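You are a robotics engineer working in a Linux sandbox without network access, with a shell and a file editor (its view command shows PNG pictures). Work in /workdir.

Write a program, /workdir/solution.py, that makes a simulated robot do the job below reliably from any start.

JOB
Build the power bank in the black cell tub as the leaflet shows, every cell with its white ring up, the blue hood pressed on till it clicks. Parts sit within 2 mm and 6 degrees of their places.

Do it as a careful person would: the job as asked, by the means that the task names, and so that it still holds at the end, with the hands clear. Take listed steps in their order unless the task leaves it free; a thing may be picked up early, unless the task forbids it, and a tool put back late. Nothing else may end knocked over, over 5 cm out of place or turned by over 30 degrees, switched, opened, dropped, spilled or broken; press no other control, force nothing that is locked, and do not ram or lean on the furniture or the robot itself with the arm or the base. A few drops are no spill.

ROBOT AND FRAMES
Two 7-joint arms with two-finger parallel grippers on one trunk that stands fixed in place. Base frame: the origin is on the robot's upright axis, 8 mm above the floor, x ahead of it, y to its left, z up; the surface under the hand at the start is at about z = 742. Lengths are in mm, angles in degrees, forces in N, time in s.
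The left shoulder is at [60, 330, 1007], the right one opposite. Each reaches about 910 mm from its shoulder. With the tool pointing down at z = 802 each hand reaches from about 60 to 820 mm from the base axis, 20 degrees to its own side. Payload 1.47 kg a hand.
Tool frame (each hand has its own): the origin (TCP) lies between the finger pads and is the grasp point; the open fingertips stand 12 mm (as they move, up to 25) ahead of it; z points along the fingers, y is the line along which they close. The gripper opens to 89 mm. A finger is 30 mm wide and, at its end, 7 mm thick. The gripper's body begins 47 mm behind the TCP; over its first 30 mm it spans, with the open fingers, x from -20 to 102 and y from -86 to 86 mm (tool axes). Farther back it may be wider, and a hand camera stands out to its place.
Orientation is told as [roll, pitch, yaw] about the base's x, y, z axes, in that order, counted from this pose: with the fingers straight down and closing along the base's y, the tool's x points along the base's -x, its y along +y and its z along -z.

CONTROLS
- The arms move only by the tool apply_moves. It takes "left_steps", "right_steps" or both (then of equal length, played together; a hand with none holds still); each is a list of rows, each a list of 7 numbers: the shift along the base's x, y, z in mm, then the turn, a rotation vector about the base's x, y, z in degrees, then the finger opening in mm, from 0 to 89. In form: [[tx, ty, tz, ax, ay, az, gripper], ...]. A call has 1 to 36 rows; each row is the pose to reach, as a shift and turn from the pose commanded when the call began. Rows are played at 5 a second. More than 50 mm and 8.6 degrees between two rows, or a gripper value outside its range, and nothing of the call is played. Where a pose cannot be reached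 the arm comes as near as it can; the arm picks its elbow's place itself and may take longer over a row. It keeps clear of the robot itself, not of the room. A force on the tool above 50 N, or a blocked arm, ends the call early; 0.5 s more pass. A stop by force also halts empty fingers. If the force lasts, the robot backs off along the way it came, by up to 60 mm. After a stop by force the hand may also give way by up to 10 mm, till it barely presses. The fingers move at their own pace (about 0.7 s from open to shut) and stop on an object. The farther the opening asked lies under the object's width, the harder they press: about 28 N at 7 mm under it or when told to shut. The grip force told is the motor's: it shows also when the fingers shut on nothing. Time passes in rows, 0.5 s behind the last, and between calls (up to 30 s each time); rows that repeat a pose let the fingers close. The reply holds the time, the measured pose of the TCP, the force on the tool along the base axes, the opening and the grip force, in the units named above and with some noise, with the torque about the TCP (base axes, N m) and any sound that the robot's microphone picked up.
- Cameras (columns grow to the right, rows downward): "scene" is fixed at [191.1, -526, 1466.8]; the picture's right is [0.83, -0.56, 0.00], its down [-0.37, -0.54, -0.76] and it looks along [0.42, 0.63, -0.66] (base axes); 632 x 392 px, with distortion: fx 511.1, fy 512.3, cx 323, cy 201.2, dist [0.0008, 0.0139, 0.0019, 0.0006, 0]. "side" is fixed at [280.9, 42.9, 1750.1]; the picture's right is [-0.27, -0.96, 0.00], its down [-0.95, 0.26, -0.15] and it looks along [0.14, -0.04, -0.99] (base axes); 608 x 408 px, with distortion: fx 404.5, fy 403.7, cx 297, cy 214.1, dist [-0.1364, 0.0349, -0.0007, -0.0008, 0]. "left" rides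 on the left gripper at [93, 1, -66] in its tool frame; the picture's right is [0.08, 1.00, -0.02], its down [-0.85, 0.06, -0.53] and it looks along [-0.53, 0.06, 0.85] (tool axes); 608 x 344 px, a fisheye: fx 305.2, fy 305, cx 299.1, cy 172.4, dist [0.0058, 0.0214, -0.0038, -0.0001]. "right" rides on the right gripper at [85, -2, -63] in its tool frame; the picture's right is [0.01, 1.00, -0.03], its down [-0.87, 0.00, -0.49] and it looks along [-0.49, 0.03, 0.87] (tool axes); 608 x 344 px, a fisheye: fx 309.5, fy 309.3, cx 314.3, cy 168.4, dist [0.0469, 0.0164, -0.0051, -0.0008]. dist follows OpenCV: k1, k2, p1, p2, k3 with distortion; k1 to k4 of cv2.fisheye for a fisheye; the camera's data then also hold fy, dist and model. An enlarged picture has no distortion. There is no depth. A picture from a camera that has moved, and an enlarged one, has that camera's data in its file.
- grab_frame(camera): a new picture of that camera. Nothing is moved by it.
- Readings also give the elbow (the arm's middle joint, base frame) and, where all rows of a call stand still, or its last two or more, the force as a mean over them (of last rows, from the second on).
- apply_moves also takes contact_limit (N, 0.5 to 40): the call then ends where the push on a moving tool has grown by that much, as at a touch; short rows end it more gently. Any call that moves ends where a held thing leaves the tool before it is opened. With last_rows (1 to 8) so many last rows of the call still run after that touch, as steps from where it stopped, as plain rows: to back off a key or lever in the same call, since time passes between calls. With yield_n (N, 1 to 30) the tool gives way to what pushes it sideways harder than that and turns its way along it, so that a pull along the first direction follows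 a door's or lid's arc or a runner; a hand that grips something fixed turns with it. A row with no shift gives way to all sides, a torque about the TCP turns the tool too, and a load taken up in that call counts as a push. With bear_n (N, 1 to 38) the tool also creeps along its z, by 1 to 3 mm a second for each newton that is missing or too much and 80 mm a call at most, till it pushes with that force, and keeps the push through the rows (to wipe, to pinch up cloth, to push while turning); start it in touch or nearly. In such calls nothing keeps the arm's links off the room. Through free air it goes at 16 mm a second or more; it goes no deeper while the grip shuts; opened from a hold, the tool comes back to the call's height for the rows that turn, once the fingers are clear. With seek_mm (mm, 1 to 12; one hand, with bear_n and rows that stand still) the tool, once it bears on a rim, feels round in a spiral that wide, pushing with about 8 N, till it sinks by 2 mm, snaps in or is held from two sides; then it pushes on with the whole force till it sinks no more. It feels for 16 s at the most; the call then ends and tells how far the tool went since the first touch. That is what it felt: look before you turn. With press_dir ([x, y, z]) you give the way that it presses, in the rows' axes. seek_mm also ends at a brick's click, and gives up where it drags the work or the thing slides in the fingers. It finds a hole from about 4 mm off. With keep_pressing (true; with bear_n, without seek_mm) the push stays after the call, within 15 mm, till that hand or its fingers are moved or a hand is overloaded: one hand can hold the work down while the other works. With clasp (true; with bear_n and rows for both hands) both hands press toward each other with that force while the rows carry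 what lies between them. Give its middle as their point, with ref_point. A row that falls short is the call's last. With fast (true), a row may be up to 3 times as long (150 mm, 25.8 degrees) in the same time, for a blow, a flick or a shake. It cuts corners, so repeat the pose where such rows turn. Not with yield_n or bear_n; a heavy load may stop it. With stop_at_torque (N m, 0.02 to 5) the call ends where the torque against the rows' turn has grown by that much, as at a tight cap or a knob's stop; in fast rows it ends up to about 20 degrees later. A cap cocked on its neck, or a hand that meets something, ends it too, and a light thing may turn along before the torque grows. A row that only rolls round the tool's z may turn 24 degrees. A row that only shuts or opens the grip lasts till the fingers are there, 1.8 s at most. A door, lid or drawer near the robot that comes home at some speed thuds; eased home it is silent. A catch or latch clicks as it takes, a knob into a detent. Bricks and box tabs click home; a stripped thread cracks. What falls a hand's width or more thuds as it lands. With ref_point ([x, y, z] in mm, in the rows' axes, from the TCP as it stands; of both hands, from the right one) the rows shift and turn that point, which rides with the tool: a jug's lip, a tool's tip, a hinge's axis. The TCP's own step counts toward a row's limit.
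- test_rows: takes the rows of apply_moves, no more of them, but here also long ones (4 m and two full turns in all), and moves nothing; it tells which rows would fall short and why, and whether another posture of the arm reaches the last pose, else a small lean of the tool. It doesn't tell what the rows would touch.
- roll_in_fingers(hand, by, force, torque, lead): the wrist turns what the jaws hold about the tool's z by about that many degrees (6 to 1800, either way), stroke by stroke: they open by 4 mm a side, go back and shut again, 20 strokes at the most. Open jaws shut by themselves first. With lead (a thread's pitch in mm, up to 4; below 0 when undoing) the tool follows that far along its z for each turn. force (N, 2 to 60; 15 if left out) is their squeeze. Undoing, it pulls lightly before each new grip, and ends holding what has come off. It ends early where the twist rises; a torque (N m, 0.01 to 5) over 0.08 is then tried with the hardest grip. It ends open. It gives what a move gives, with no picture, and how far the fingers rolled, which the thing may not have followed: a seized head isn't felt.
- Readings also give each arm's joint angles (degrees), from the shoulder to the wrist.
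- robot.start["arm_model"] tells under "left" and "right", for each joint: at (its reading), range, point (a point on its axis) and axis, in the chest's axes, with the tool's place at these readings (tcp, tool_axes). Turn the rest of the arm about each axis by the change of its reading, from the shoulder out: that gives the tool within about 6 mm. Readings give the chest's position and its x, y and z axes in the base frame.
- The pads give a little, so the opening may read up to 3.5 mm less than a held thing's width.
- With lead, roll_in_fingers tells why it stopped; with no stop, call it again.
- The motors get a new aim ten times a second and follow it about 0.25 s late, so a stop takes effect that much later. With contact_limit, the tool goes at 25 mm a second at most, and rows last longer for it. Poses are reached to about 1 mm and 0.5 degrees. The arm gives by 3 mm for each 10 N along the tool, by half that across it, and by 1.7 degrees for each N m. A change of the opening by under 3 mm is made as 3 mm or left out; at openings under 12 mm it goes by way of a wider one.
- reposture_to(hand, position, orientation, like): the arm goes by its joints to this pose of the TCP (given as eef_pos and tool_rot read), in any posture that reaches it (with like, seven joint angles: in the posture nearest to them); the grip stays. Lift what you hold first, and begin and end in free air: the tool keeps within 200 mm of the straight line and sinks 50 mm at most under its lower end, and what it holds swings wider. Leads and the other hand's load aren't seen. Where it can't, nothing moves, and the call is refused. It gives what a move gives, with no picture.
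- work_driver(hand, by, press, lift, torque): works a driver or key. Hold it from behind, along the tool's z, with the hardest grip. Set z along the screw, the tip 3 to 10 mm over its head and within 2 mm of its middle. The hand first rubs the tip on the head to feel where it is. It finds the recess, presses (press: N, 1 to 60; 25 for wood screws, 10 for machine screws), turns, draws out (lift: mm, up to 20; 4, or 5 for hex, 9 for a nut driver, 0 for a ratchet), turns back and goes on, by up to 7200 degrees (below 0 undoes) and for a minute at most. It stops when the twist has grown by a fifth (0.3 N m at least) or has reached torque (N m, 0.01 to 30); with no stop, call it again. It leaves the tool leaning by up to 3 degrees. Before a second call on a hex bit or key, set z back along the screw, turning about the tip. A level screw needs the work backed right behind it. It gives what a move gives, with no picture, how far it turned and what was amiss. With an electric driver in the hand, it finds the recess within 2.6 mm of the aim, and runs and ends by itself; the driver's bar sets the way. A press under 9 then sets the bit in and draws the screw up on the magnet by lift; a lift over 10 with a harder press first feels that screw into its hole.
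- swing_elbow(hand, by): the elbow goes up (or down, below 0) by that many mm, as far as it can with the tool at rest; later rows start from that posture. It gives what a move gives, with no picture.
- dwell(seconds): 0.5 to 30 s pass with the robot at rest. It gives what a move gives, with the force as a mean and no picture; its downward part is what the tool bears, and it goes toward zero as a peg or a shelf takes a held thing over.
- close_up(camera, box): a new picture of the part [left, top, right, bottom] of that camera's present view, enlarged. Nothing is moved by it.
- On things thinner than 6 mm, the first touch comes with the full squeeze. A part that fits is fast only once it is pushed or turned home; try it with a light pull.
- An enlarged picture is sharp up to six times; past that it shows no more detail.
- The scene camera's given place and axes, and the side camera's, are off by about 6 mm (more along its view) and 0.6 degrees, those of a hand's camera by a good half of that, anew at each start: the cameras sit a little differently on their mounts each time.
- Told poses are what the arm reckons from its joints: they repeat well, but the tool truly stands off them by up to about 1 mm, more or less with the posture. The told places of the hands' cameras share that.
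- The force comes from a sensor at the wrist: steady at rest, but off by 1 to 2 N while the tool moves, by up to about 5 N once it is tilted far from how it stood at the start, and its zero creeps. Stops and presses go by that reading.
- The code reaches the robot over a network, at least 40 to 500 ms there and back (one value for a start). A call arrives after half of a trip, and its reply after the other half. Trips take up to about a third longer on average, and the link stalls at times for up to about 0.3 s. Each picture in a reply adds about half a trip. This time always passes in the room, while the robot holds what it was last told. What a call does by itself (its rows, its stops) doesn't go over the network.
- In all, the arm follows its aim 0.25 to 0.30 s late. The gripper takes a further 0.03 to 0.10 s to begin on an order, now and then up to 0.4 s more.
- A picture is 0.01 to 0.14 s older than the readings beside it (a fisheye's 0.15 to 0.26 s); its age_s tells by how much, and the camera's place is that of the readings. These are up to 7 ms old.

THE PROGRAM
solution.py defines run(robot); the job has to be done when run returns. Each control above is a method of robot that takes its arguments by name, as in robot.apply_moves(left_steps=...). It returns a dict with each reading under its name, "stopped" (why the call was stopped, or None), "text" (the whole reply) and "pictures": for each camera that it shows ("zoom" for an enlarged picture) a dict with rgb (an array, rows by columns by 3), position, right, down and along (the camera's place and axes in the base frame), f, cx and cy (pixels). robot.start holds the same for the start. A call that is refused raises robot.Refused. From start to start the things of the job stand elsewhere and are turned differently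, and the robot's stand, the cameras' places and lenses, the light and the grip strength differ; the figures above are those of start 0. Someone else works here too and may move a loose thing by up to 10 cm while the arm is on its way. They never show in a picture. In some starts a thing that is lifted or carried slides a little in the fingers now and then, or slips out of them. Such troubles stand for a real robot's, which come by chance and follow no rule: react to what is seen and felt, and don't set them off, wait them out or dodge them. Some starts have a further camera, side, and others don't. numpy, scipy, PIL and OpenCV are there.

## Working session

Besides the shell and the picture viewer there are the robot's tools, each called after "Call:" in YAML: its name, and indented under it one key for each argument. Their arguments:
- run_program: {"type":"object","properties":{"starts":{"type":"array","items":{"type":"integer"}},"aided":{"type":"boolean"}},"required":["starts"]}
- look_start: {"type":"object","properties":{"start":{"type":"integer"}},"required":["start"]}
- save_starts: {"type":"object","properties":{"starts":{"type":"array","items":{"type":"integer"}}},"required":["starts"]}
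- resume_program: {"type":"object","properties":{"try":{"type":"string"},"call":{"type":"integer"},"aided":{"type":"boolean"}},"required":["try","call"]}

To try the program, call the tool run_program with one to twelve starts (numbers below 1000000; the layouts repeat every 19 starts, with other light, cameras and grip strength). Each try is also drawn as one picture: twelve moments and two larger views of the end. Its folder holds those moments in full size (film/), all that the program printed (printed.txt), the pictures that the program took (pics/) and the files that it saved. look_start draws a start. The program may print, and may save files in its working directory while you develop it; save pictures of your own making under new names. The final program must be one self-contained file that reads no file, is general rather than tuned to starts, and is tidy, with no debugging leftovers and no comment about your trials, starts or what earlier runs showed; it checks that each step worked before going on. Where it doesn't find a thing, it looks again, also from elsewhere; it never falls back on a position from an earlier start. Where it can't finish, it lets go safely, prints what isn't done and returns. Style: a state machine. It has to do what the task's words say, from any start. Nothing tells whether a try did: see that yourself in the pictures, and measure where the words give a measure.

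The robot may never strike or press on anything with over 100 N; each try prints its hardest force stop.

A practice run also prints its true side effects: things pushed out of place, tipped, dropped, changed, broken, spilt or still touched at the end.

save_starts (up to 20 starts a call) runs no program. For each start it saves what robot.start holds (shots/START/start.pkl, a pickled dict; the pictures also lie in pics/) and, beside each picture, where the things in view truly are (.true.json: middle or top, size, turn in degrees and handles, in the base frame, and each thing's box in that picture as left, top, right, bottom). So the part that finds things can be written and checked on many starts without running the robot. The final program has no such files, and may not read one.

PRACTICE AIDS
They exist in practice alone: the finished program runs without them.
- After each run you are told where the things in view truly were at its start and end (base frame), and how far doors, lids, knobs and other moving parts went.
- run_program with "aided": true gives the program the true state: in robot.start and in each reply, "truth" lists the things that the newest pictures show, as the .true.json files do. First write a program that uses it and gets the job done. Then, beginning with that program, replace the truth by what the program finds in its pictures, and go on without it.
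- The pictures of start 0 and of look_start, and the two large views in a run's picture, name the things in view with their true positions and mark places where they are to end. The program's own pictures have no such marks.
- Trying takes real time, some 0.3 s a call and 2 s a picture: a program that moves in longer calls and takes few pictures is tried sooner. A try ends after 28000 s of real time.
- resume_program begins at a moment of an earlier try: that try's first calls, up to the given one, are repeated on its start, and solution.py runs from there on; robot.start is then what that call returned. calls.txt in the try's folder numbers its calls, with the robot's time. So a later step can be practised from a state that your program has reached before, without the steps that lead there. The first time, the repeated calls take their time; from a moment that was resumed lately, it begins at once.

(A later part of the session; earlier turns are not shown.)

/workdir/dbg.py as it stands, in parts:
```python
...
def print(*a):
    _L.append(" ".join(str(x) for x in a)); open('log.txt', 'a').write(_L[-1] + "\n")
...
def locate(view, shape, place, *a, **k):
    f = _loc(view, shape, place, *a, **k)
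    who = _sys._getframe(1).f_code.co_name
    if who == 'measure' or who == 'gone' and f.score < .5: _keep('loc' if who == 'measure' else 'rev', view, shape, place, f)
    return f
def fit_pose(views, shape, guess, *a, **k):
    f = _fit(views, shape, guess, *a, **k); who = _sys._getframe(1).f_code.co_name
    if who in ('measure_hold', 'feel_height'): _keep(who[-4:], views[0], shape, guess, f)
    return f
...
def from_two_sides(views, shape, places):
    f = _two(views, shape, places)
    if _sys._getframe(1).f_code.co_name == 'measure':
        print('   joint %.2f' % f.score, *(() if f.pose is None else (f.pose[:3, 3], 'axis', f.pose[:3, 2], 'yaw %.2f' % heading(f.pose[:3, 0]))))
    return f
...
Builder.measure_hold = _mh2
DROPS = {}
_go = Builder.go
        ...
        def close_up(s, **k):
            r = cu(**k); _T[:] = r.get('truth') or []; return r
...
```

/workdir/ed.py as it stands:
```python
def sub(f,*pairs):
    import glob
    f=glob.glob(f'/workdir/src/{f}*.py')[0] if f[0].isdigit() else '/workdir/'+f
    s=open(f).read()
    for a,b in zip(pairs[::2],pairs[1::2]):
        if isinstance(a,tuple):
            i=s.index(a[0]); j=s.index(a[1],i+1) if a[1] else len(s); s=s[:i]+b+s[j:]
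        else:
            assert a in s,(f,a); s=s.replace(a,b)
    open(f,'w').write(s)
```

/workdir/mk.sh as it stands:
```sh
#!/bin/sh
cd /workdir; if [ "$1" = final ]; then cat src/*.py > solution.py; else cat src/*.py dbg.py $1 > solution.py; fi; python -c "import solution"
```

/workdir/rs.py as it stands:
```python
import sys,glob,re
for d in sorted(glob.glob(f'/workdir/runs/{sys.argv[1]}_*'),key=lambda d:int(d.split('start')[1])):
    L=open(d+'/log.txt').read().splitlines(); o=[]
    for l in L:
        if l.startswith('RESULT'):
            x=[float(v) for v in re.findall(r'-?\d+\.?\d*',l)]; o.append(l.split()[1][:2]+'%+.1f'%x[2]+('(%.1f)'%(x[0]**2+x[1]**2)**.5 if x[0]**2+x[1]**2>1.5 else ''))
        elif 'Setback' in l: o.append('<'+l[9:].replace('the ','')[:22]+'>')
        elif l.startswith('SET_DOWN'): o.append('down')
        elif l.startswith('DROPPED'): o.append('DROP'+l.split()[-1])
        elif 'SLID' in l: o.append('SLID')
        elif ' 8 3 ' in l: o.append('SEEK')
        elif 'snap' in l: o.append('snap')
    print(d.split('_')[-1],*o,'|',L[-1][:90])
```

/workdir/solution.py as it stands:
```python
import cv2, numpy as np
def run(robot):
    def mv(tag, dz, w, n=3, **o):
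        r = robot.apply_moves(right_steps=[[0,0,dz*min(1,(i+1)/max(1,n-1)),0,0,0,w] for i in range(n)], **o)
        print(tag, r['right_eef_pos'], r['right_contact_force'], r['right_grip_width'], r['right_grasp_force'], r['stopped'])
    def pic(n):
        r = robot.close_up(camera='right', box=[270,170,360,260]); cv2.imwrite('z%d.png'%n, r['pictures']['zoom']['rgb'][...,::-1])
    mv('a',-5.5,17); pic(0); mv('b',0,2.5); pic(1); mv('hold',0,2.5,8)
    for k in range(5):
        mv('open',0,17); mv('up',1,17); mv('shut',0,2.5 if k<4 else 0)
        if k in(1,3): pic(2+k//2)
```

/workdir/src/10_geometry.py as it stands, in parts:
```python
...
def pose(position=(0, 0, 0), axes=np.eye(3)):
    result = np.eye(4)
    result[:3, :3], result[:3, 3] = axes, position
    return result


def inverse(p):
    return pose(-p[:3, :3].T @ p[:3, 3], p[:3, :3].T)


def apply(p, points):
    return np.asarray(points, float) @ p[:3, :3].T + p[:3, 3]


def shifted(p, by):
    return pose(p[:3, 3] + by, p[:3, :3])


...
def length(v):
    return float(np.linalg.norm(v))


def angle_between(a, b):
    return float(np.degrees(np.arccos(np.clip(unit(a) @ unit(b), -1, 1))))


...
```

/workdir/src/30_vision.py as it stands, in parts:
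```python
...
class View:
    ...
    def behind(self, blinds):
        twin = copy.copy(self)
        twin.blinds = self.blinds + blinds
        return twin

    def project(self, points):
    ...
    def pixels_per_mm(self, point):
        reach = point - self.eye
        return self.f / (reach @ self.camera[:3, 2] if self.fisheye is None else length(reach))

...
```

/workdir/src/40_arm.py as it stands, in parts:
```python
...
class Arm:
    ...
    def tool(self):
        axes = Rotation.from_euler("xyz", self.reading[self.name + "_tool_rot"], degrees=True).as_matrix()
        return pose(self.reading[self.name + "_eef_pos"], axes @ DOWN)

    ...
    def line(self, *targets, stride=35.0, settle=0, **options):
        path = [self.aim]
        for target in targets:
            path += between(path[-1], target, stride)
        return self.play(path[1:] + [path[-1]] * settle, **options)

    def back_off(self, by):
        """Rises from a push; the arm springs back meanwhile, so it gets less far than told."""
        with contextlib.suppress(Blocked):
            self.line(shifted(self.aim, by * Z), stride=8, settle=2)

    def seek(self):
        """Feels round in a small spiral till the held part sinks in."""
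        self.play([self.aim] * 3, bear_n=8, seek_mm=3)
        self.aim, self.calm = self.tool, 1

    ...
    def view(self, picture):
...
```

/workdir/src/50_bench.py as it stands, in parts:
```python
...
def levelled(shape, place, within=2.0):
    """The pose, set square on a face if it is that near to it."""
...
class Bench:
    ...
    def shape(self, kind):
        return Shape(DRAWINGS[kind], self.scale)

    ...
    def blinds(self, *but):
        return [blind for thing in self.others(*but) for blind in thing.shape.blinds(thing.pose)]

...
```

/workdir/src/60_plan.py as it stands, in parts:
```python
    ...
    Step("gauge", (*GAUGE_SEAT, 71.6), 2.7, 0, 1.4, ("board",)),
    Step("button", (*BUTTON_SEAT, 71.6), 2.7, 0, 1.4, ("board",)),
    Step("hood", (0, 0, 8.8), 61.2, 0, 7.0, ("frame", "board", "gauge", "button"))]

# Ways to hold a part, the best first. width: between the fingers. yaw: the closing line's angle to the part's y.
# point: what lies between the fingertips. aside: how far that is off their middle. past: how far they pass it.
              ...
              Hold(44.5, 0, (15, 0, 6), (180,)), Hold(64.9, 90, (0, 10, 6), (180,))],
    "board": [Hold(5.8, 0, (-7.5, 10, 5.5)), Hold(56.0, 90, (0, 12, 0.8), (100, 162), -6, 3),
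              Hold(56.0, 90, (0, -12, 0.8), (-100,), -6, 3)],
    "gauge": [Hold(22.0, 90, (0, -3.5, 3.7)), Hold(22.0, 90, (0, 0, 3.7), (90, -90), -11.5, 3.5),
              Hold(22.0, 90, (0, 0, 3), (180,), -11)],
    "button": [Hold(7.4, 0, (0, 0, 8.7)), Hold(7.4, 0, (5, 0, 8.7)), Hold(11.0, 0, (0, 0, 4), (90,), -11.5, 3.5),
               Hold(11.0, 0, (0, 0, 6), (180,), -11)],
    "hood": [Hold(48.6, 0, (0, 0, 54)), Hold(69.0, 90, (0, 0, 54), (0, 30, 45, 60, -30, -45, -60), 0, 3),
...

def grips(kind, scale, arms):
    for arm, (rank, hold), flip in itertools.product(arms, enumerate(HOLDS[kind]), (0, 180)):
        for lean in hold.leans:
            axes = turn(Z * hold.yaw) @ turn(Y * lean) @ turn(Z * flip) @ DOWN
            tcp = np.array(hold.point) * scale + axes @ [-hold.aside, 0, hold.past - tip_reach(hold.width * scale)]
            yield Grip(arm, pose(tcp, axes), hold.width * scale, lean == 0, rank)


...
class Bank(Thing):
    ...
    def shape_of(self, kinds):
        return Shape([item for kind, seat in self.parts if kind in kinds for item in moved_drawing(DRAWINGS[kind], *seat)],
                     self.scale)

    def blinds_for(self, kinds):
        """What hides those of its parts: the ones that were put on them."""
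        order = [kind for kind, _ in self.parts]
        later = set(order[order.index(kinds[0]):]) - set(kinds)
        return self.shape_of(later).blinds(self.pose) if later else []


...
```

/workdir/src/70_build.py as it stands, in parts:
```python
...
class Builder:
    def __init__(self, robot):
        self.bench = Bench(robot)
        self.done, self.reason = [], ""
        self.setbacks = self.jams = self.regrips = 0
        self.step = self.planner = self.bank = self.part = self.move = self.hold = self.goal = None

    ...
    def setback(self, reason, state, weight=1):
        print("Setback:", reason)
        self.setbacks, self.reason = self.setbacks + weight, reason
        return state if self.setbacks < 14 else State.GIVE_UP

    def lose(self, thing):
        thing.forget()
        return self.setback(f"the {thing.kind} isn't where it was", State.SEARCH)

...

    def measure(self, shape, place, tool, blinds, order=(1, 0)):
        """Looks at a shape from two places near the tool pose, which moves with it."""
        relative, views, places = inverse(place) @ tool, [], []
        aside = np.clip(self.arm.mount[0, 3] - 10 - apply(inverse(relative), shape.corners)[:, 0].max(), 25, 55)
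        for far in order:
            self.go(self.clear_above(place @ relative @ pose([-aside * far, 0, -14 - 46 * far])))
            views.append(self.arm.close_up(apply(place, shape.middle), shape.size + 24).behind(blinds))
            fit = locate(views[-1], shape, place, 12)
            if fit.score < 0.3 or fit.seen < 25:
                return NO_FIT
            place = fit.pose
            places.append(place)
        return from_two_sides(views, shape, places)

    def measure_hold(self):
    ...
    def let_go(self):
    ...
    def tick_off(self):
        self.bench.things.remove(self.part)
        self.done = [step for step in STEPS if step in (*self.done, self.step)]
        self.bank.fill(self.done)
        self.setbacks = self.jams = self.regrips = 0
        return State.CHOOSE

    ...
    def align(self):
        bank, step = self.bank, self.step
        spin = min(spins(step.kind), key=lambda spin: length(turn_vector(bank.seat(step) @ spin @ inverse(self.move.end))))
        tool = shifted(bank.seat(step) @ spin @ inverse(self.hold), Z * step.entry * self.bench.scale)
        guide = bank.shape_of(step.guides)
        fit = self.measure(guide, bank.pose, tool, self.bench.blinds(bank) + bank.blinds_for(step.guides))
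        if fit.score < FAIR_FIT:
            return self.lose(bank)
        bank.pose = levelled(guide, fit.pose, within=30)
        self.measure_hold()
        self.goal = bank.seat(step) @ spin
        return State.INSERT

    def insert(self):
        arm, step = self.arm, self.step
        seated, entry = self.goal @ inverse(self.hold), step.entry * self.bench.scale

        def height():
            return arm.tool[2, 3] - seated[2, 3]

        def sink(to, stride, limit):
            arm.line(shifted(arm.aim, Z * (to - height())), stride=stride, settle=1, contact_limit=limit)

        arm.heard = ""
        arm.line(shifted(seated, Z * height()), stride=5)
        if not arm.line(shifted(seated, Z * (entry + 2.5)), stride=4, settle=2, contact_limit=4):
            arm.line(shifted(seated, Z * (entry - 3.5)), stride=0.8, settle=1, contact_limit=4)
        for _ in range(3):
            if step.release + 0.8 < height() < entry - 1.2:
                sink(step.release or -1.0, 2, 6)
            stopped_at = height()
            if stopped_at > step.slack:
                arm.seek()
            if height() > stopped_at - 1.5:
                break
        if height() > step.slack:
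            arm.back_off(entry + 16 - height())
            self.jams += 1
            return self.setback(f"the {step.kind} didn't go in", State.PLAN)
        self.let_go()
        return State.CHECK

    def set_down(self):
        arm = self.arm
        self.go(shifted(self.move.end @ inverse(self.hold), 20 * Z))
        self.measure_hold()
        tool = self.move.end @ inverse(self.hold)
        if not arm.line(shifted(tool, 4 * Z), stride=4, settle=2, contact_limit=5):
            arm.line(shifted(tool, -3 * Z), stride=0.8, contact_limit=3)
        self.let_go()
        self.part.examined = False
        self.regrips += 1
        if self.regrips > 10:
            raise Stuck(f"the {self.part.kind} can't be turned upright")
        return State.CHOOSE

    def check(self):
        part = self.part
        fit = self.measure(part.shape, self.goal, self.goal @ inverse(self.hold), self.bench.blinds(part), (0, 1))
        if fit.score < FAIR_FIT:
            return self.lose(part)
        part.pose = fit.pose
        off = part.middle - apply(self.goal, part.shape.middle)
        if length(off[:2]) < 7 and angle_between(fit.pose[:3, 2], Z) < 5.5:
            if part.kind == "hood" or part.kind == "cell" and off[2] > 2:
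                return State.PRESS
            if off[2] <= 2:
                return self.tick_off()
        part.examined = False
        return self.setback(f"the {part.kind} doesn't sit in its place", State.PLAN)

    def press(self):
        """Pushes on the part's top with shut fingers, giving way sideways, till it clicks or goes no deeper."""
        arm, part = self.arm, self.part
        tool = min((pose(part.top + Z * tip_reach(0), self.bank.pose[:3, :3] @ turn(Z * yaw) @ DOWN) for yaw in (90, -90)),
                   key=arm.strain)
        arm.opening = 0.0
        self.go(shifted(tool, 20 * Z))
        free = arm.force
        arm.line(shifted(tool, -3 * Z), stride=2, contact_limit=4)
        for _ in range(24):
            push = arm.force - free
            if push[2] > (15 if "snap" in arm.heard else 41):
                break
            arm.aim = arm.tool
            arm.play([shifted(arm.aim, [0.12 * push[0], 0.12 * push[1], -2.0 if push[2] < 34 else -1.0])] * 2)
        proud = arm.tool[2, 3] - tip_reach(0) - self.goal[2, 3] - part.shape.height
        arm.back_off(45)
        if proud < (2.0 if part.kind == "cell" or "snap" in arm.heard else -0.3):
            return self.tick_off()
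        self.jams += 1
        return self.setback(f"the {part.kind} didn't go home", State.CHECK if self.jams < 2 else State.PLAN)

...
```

```bash
cd /workdir && python - <<'E'
from ed import sub
sub('40',('    def seek(self)','    def grip'),'')
sub('60',
'Hold(22.0, 90, (0, -3.5, 3.7)), Hold(22.0, 90, (0, 0, 3.7), (90, -90), -11.5, 3.5)','Hold(22.0, 90, (0, -3.5, 3.0)), Hold(22.0, 90, (0, 0, 3.7), (90, -90), -11.5, 4.0)',
'''[Hold(7.4, 0, (0, 0, 8.7)), Hold(7.4, 0, (5, 0, 8.7)), Hold(11.0, 0, (0, 0, 4), (90,), -11.5, 3.5),
               Hold(11.0, 0, (0, 0, 6), (180,), -11)],''','''[Hold(11.0, 10, (0, 0, 3.5), aside=8.5), Hold(11.0, 10, (0, 0, 3.5), aside=-8.5),
               Hold(11.0, 0, (0, 0, 4), (90,), -11.5, 4.0), Hold(11.0, 0, (0, 0, 6), (180,), -11)],''',
'(100, 162), -6, 3),\n              Hold(56.0, 90, (0, -12, 0.8), (-100,), -6, 3)]','(100,), -6, 3),\n              Hold(56.0, 90, (0, -12, 0.8), (-100,), -6, 3), Hold(56.0, 90, (0, 8, 0.8), (162,), 0, 7)]',
'(*BUTTON_SEAT, 71.6), 2.7, 0, 1.4','(*BUTTON_SEAT, 71.6), 2.7, 0.4, 1.5',
'# Ways to hold a part','''# Tries at getting a part in: its shift along the tool's x and y, and the push.
PROBES = [(0, 0, 4), (0, 0, 10)] + [(x, y, 7) for x, y in (
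    (1, 0), (-1, 0), (0, 1), (0, -1), (1, 1), (-1, -1), (1, -1), (-1, 1), (2, 0), (-2, 0), (0, 2), (0, -2))]

# Ways to hold a part''')
sub('70',
'''    def measure(self, shape, place, tool, blinds, order=(1, 0)):
        """Looks at a shape from two places near the tool pose, which moves with it."""
        relative, views, places = inverse(place) @ tool, [], []''','''    def measure(self, shape, place, tool, blinds, order=(1, 0), field=0):
        """Looks at a shape from two places near the tool pose, which moves with it."""
        relative, self.views, places = inverse(place) @ tool, [], []''',
'''            views.append(self.arm.close_up(apply(place, shape.middle), shape.size + 24).behind(blinds))
            fit = locate(views[-1], shape, place, 12)''','''            self.views.append(self.arm.close_up(apply(place, shape.middle), max(shape.size + 24, field)))
            fit = locate(self.views[-1].behind(blinds), shape, place, 12)''',
'''        return from_two_sides(views, shape, places)
''','''        return from_two_sides([view.behind(blinds) for view in self.views], shape, places)

    def stray(self, view):
        """How far the view shows the part off its seat, going by the parts right beneath it."""
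        part, bank, guides = self.part, self.bank, self.step.guides
        base = locate(view.behind(part.shape.blinds(part.pose) + bank.blinds_for(guides)), bank.shape_of(guides), bank.pose, 7)
        top = fit_pose([view.behind(self.bench.blinds(part))], part.shape, part.pose, LEVEL)
        if min(base.score, top.score) < FAIR_FIT:
            return 0.0
        seat = base.pose @ inverse(bank.pose) @ bank.seat(self.step)
        pixels = view.project([apply(place, part.shape.middle) for place in (seat, top.pose)])
        return length(pixels[1] - pixels[0]) / view.pixels_per_mm(part.middle)
''',
'self.done, self.reason = [], ""','self.done, self.views, self.levels, self.reason = [], [], [], ""',
'''        bank.pose = levelled(guide, fit.pose, within=30)
''','''        place = levelled(guide, fit.pose, within=30)
        self.levels.append(place[2, 3])
        sight = apply(place, guide.middle) - self.views[-1].eye
        bank.pose = shifted(place, sight / sight[2] * (np.mean([self.bench.table, *self.levels]) - place[2, 3]))
''',
('    def insert(self)','    def set_down'),'''    def insert(self):
        """Lowers the part into its seat; where it is stopped, it is lifted a little and tried beside that."""
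        arm, step = self.arm, self.step
        seated, entry = self.goal @ inverse(self.hold), step.entry * self.bench.scale
        arm.heard, heights = "", [entry]
        arm.line(shifted(seated, Z * (arm.aim[2, 3] - seated[2, 3])), stride=5)
        for x, y, push in PROBES:
            spot, clear, floor = seated @ pose([x, y, 0]), heights[-1] + 2.5, step.release or -1.2
            lifted = shifted(arm.aim, Z * max(0, seated[2, 3] + clear - arm.aim[2, 3]))
            legs = [(clear, 4), (max(clear - 7, floor), 0.8)] + [(floor, 2)] * bool(clear - 7 > floor)
            for index, (height, stride) in enumerate(legs):
                if arm.line(*[lifted] * (index == 0), shifted(spot, Z * height), stride=stride, settle=2, contact_limit=push):
                    break
            heights.append(arm.tool[2, 3] - seated[2, 3])
            if heights[-1] < max(step.slack, min(step.slack + 1, max(heights[1:]) - 0.6 * entry)):
                self.let_go()
                return State.CHECK
        arm.back_off(entry + 16 - min(heights[-1], entry))
        self.jams += 1
        return self.setback(f"the {step.kind} didn't go in", State.PLAN)

''',
('        fit = self.measure(part.shape, self.goal','    def press'),'''        fit = self.measure(part.shape, self.goal, self.goal @ inverse(self.hold), self.bench.blinds(part), (0, 1), 85)
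        if fit.score < FAIR_FIT:
            return self.lose(part)
        part.pose = fit.pose
        off = part.middle - apply(self.goal, part.shape.middle)
        if length(off[:2]) < 7 and angle_between(fit.pose[:3, 2], Z) < 5.5:
            if part.kind == "hood" or part.kind == "cell" and off[2] > 2:
                return State.PRESS
            if part.kind == "cell" or off[2] < 3 and max(map(self.stray, self.views)) < 1.3:
                return self.tick_off()
        part.examined = False
        return self.setback(f"the {part.kind} doesn't sit in its place", State.PLAN)

''')
sub('dbg.py',"DROPS = {}","""_st = Builder.stray
def _st2(self, view):
    r = _st(self, view); print('  STRAY %.2f' % r); return r
Builder.stray = _st2
DROPS = {}""")
sub('rs.py',"        elif ' 8 3 ' in l: o.append('SEEK')\n","        elif 'STRAY' in l: o.append('~%.1f'%float(l.split()[1]))\n        elif l.startswith('INSERT'): ins=1; k=0\n        elif l[0].isupper(): \n            if ins and k: o.append('STOPS%d'%k)\n            ins=0\n        elif ins and 'stopped' in l and float(re.findall(r'-?\\d+\\.?\\d*',l)[2])>1.3: k+=1\n","o=[]","o=[]; ins=0")
E
./mk.sh
```

```text
(no output)
```

Call:
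run_program:
  starts: [7,8,9,10,11]
  aided: true

```text
start 7: the program ran to its end; ended at 606 s after 438 calls; force stops 0; side effects: none; picture: runs/022_start7/film.png
truly, at the start (base frame, mm): black cell tub middle [369.0, 118.0, 769.0], turned 128.0 degrees; green round cell middle [495.0, 140.0, 791.0], turned 87.0 degrees; green round cell middle [472.0, 101.0, 791.0], turned -77.0 degrees; green round cell middle [534.0, 117.0, 791.0], turned 45.0 degrees; green round cell middle [511.0, 78.0, 791.0], turned -150.0 degrees; green round cell middle [572.0, 94.0, 791.0], turned 173.0 degrees; green round cell middle [549.0, 55.0, 791.0], turned 168.0 degrees; white contact frame middle [407.0, -93.0, 764.0], turned -76.0 degrees; power board middle [471.0, -101.0, 772.0], turned -97.0 degrees; charge gauge middle [528.0, -84.0, 770.0], turned -97.0 degrees; orange push button middle [523.0, -132.0, 773.0], turned -130.0 degrees; blue hood middle [485.0, -226.0, 777.0], turned -64.0 degrees; grey board rest middle [464.0, -100.0, 761.0], turned -97.0 degrees; grey cell rack middle [522.0, 98.0, 764.0], turned -121.0 degrees; leaflet middle [784.0, 1.0, 889.0], turned -94.0 degrees
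truly, at the end (base frame, mm): black cell tub middle [369.0, 119.0, 769.0], turned 128.0 degrees; green round cell middle [361.0, 113.0, 788.0], turned 159.0 degrees; green round cell middle [373.0, 98.0, 788.0], turned -102.0 degrees; green round cell middle [365.0, 140.0, 788.0], turned -86.0 degrees; green round cell middle [350.0, 128.0, 788.0], turned -143.0 degrees; green round cell middle [377.0, 125.0, 788.0], turned -173.0 degrees; green round cell middle [389.0, 110.0, 788.0], turned -64.0 degrees; white contact frame middle [407.0, -93.0, 764.0], turned -76.0 degrees; power board middle [471.0, -101.0, 772.0], turned -97.0 degrees; charge gauge middle [528.0, -84.0, 770.0], turned -97.0 degrees; orange push button middle [523.0, -132.0, 773.0], turned -130.0 degrees; blue hood middle [485.0, -226.0, 777.0], turned -64.0 degrees
Setback: the cell slipped out of the fingers
Setback: no hand can bring the cell to its seat
Setback: the cell isn't where it was
Setback: no hand can bring the cell to its seat
Setback: the cell isn't where it was
Setback: no hand can bring the cell to its seat
Not done: cell, frame, board, gauge, button, hood - no hand can bring the cell to its seat

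start 8: the program ran to its end; ended at 1003 s after 574 calls; force stops 0; side effects: none; picture: runs/022_start8/film.png
truly, at the start (base frame, mm): black cell tub middle [387.0, 32.0, 762.0], turned -152.0 degrees; green round cell middle [319.0, 196.0, 784.0], turned 127.0 degrees; green round cell middle [327.0, 150.0, 784.0], turned 153.0 degrees; green round cell middle [365.0, 203.0, 784.0], turned 124.0 degrees; green round cell middle [372.0, 158.0, 784.0], turned -38.0 degrees; green round cell middle [410.0, 211.0, 784.0], turned 123.0 degrees; green round cell middle [417.0, 166.0, 784.0], turned -163.0 degrees; white contact frame middle [387.0, -133.0, 758.0], turned 140.0 degrees; power board middle [438.0, -96.0, 766.0], turned 167.0 degrees; charge gauge middle [448.0, -53.0, 765.0], turned -44.0 degrees; orange push button middle [485.0, -88.0, 767.0], turned 141.0 degrees; blue hood middle [504.0, 56.0, 771.0], turned -73.0 degrees; grey board rest middle [426.0, -111.0, 754.0], turned -44.0 degrees; grey cell rack middle [368.0, 181.0, 757.0], turned -80.0 degrees; leaflet middle [762.0, 53.0, 874.0], turned -96.0 degrees
truly, at the end (base frame, mm): black cell tub middle [389.0, 38.0, 762.0], turned -152.0 degrees; green round cell middle [394.0, 30.0, 781.0], turned 40.0 degrees; green round cell middle [385.0, 47.0, 781.0], turned -5.0 degrees; green round cell middle [376.0, 21.0, 781.0], turned 61.0 degrees; green round cell middle [367.0, 38.0, 781.0], turned 174.0 degrees; green round cell middle [411.0, 39.0, 781.0], turned -6.0 degrees; green round cell middle [402.0, 56.0, 781.0], turned 38.0 degrees; white contact frame middle [389.0, 39.0, 812.0], turned -152.0 degrees; power board middle [389.0, 39.0, 820.0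], turned 28.0 degrees; charge gauge middle [384.0, 28.0, 820.0], turned 27.0 degrees; orange push button middle [405.0, 40.0, 822.0], turned 77.0 degrees; blue hood middle [389.0, 38.0, 791.0], turned 28.0 degrees; grey parts rest middle [567.0, -528.0, 754.0], turned -91.0 degrees
Setback: the gauge didn't go in
Setback: the gauge didn't go in
The power bank is built.

start 9: the program ran to its end; ended at 243 s after 187 calls; force stops 0; side effects: none; picture: runs/022_start9/film.png
truly, at the start (base frame, mm): black cell tub middle [333.0, -244.0, 768.0], turned -135.0 degrees; green round cell middle [522.0, 32.0, 791.0], turned 163.0 degrees; green round cell middle [535.0, -11.0, 791.0], turned 63.0 degrees; green round cell middle [565.0, 46.0, 791.0], turned 173.0 degrees; green round cell middle [579.0, 3.0, 791.0], turned -139.0 degrees; green round cell middle [608.0, 60.0, 791.0], turned 18.0 degrees; green round cell middle [622.0, 17.0, 791.0], turned 172.0 degrees; white contact frame middle [452.0, -236.0, 765.0], turned -90.0 degrees; power board middle [504.0, -261.0, 774.0], turned -100.0 degrees; charge gauge middle [556.0, -247.0, 772.0], turned -100.0 degrees; orange push button middle [548.0, -295.0, 774.0], turned 47.0 degrees; blue hood middle [514.0, -101.0, 777.0], turned -139.0 degrees; grey board rest middle [499.0, -260.0, 761.0], turned -100.0 degrees; grey cell rack middle [572.0, 24.0, 764.0], turned -72.0 degrees
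truly, at the end (base frame, mm): black cell tub middle [333.0, -244.0, 768.0], turned -135.0 degrees; green round cell middle [522.0, 32.0, 791.0], turned 163.0 degrees; green round cell middle [535.0, -11.0, 791.0], turned 93.0 degrees; green round cell middle [565.0, 46.0, 791.0], turned 172.0 degrees; green round cell middle [579.0, 3.0, 791.0], turned -139.0 degrees; green round cell middle [608.0, 60.0, 791.0], turned 18.0 degrees; green round cell middle [622.0, 17.0, 791.0], turned 172.0 degrees; white contact frame middle [452.0, -236.0, 765.0], turned -90.0 degrees; power board middle [504.0, -261.0, 774.0], turned -100.0 degrees; charge gauge middle [556.0, -247.0, 772.0], turned -100.0 degrees; orange push button middle [548.0, -295.0, 774.0], turned 47.0 degrees; blue hood middle [514.0, -101.0, 777.0], turned -139.0 degrees
Setback: the arm fell short
Setback: the arm fell short
Setback: the arm fell short
Setback: the arm fell short
Setback: the arm fell short
Setback: the arm fell short
Setback: the arm fell short
Setback: the arm fell short
Not done: cell, cell, cell, cell, cell, cell, frame, board, gauge, button, hood - the arm fell short

start 10: the program ran to its end; ended at 746 s after 514 calls; force stops 0; side effects: none; picture: runs/022_start10/film.png
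truly, at the start (base frame, mm): black cell tub middle [317.0, -236.0, 763.0], turned -29.0 degrees; green round cell middle [429.0, 87.0, 786.0], turned -90.0 degrees; green round cell middle [441.0, 42.0, 786.0], turned 76.0 degrees; green round cell middle [474.0, 98.0, 786.0], turned -56.0 degrees; green round cell middle [485.0, 54.0, 786.0], turned 171.0 degrees; green round cell middle [518.0, 110.0, 786.0], turned 122.0 degrees; green round cell middle [530.0, 66.0, 786.0], turned -154.0 degrees; white contact frame middle [307.0, -110.0, 760.0], turned 93.0 degrees; power board middle [372.0, -79.0, 768.0], turned 108.0 degrees; charge gauge middle [418.0, -40.0, 766.0], turned -72.0 degrees; orange push button middle [432.0, -86.0, 769.0], turned -46.0 degrees; blue hood middle [329.0, 91.0, 772.0], turned -36.0 degrees; grey cell rack middle [480.0, 76.0, 759.0], turned -75.0 degrees; leaflet middle [698.0, -9.0, 873.0], turned -93.0 degrees; grey board rest middle [366.0, -81.0, 756.0], turned -72.0 degrees
truly, at the end (base frame, mm): black cell tub middle [317.0, -238.0, 763.0], turned -28.0 degrees; green round cell middle [296.0, -238.0, 783.0], turned -18.0 degrees; green round cell middle [330.0, -256.0, 783.0], turned 69.0 degrees; green round cell middle [322.0, -230.0, 783.0], turned 5.0 degrees; green round cell middle [313.0, -246.0, 783.0], turned 171.0 degrees; green round cell middle [305.0, -220.0, 783.0], turned -155.0 degrees; green round cell middle [339.0, -239.0, 783.0], turned -37.0 degrees; white contact frame middle [318.0, -238.0, 814.0], turned -28.0 degrees; power board middle [317.0, -238.0, 822.0], turned 152.0 degrees; charge gauge middle [329.0, -236.0, 822.0], turned 151.0 degrees; orange push button middle [307.0, -225.0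, 824.0], turned -16.0 degrees; blue hood middle [317.0, -238.0, 792.0], turned 152.0 degrees
Setback: the cell slipped out of the fingers
Setback: the board doesn't sit in its place
The power bank is built.

start 11: the program ran to its end; ended at 782 s after 457 calls; force stops 0; side effects: none; picture: runs/022_start11/film.png
truly, at the start (base frame, mm): black cell tub middle [555.0, -168.0, 773.0], turned 167.0 degrees; green round cell middle [340.0, 142.0, 795.0], turned 2.0 degrees; green round cell middle [331.0, 98.0, 795.0], turned 40.0 degrees; green round cell middle [367.0, 116.0, 795.0], turned -39.0 degrees; green round cell middle [375.0, 88.0, 795.0], turned -37.0 degrees; green round cell middle [428.0, 123.0, 795.0], turned -171.0 degrees; green round cell middle [419.0, 78.0, 795.0], turned -75.0 degrees; white contact frame middle [386.0, -41.0, 769.0], turned 54.0 degrees; power board middle [448.0, -51.0, 776.0], turned -113.0 degrees; charge gauge middle [505.0, -47.0, 775.0], turned -113.0 degrees; orange push button middle [484.0, -96.0, 777.0], turned 119.0 degrees; blue hood middle [618.0, -38.0, 781.0], turned 179.0 degrees; grey cell rack middle [379.0, 110.0, 768.0], turned -102.0 degrees; grey board rest middle [442.0, -48.0, 765.0], turned -113.0 degrees
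truly, at the end (base frame, mm): black cell tub middle [555.0, -168.0, 772.0], turned 167.0 degrees; green round cell middle [538.0, -155.0, 792.0], turned 20.0 degrees; green round cell middle [557.0, -159.0, 792.0], turned 21.0 degrees; green round cell middle [576.0, -163.0, 792.0], turned -26.0 degrees; green round cell middle [553.0, -178.0, 792.0], turned -45.0 degrees; green round cell middle [534.0, -173.0, 792.0], turned -121.0 degrees; green round cell middle [571.0, -182.0, 792.0], turned -24.0 degrees; white contact frame middle [555.0, -169.0, 822.0], turned 167.0 degrees; power board middle [555.0, -169.0, 830.0], turned 167.0 degrees; charge gauge middle [566.0, -164.0, 830.0], turned -13.0 degrees; orange push button middle [542.0, -160.0, 832.0], turned 72.0 degrees; blue hood middle [555.0, -168.0, 801.0], turned 167.0 degrees
The power bank is built.
```

```bash
cd /workdir; python rs.py 022
```

```text
start7 ce+0.8 ce+0.8 ce+0.5 <cell slipped out of fi> down ce+0.5 ce+0.2 <no hand can bring cell> <cell isn't where it wa> <no hand can bring cell> <cell isn't where it wa> <no hand can bring cell> | Not done: cell, frame, board, gauge, button, hood - no hand can bring the cell to its seat
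start8 ce+0.4 ce-0.2 STOPS1 ce+0.2 ce+0.2 STOPS1 ce-0.1 ce-0.3 STOPS1 ~0.7 ~0.7 fr+1.4 STOPS6 ~0.5 ~0.5 bo+1.4 <gauge didn't go in> STOPS13 SLID <gauge didn't go in> STOPS14 down ~0.3 ~0.3 ga+0.6 ~0.1 ~0.1 bu+0.4 down down ho+0.2 snap | The power bank is built.
start9 <it found no way there;> <it found no way there;> <it found no way there;> <arm fell short> <arm fell short> <arm fell short> <arm fell short> <arm fell short> <arm fell short> <arm fell short> <arm fell short> <arm fell short> <arm fell short> <arm fell short> down | Not done: cell, cell, cell, cell, cell, cell, frame, board, gauge, button, hood - the arm 
start10 <cell slipped out of fi> ce+0.2 ce-1.1 ce-0.9 ce-0.3 ce-0.7 ce-1.1 ~0.3 ~0.7 fr-0.4 ~1.8 ~0.2 <board doesn't sit in i> bo+0.2 SLID ~0.3 ~0.3 bo+0.1 ~0.4 ~0.3 ga+0.5 SLID ~0.3 ~0.4 bu+0.1 down ho-0.1 snap | The power bank is built.
start11 ce+0.3 ce+0.7 ce-0.3 ce-0.7 ce+0.1 ce+0.1 ~0.2 ~0.3 fr+0.1 ~0.3 ~0.5 bo+0.5 ~0.3 ~0.2 ga+0.4 ~0.1 ~0.1 bu+0.4(1.3) down ho+1.0 snap | The power bank is built.
```

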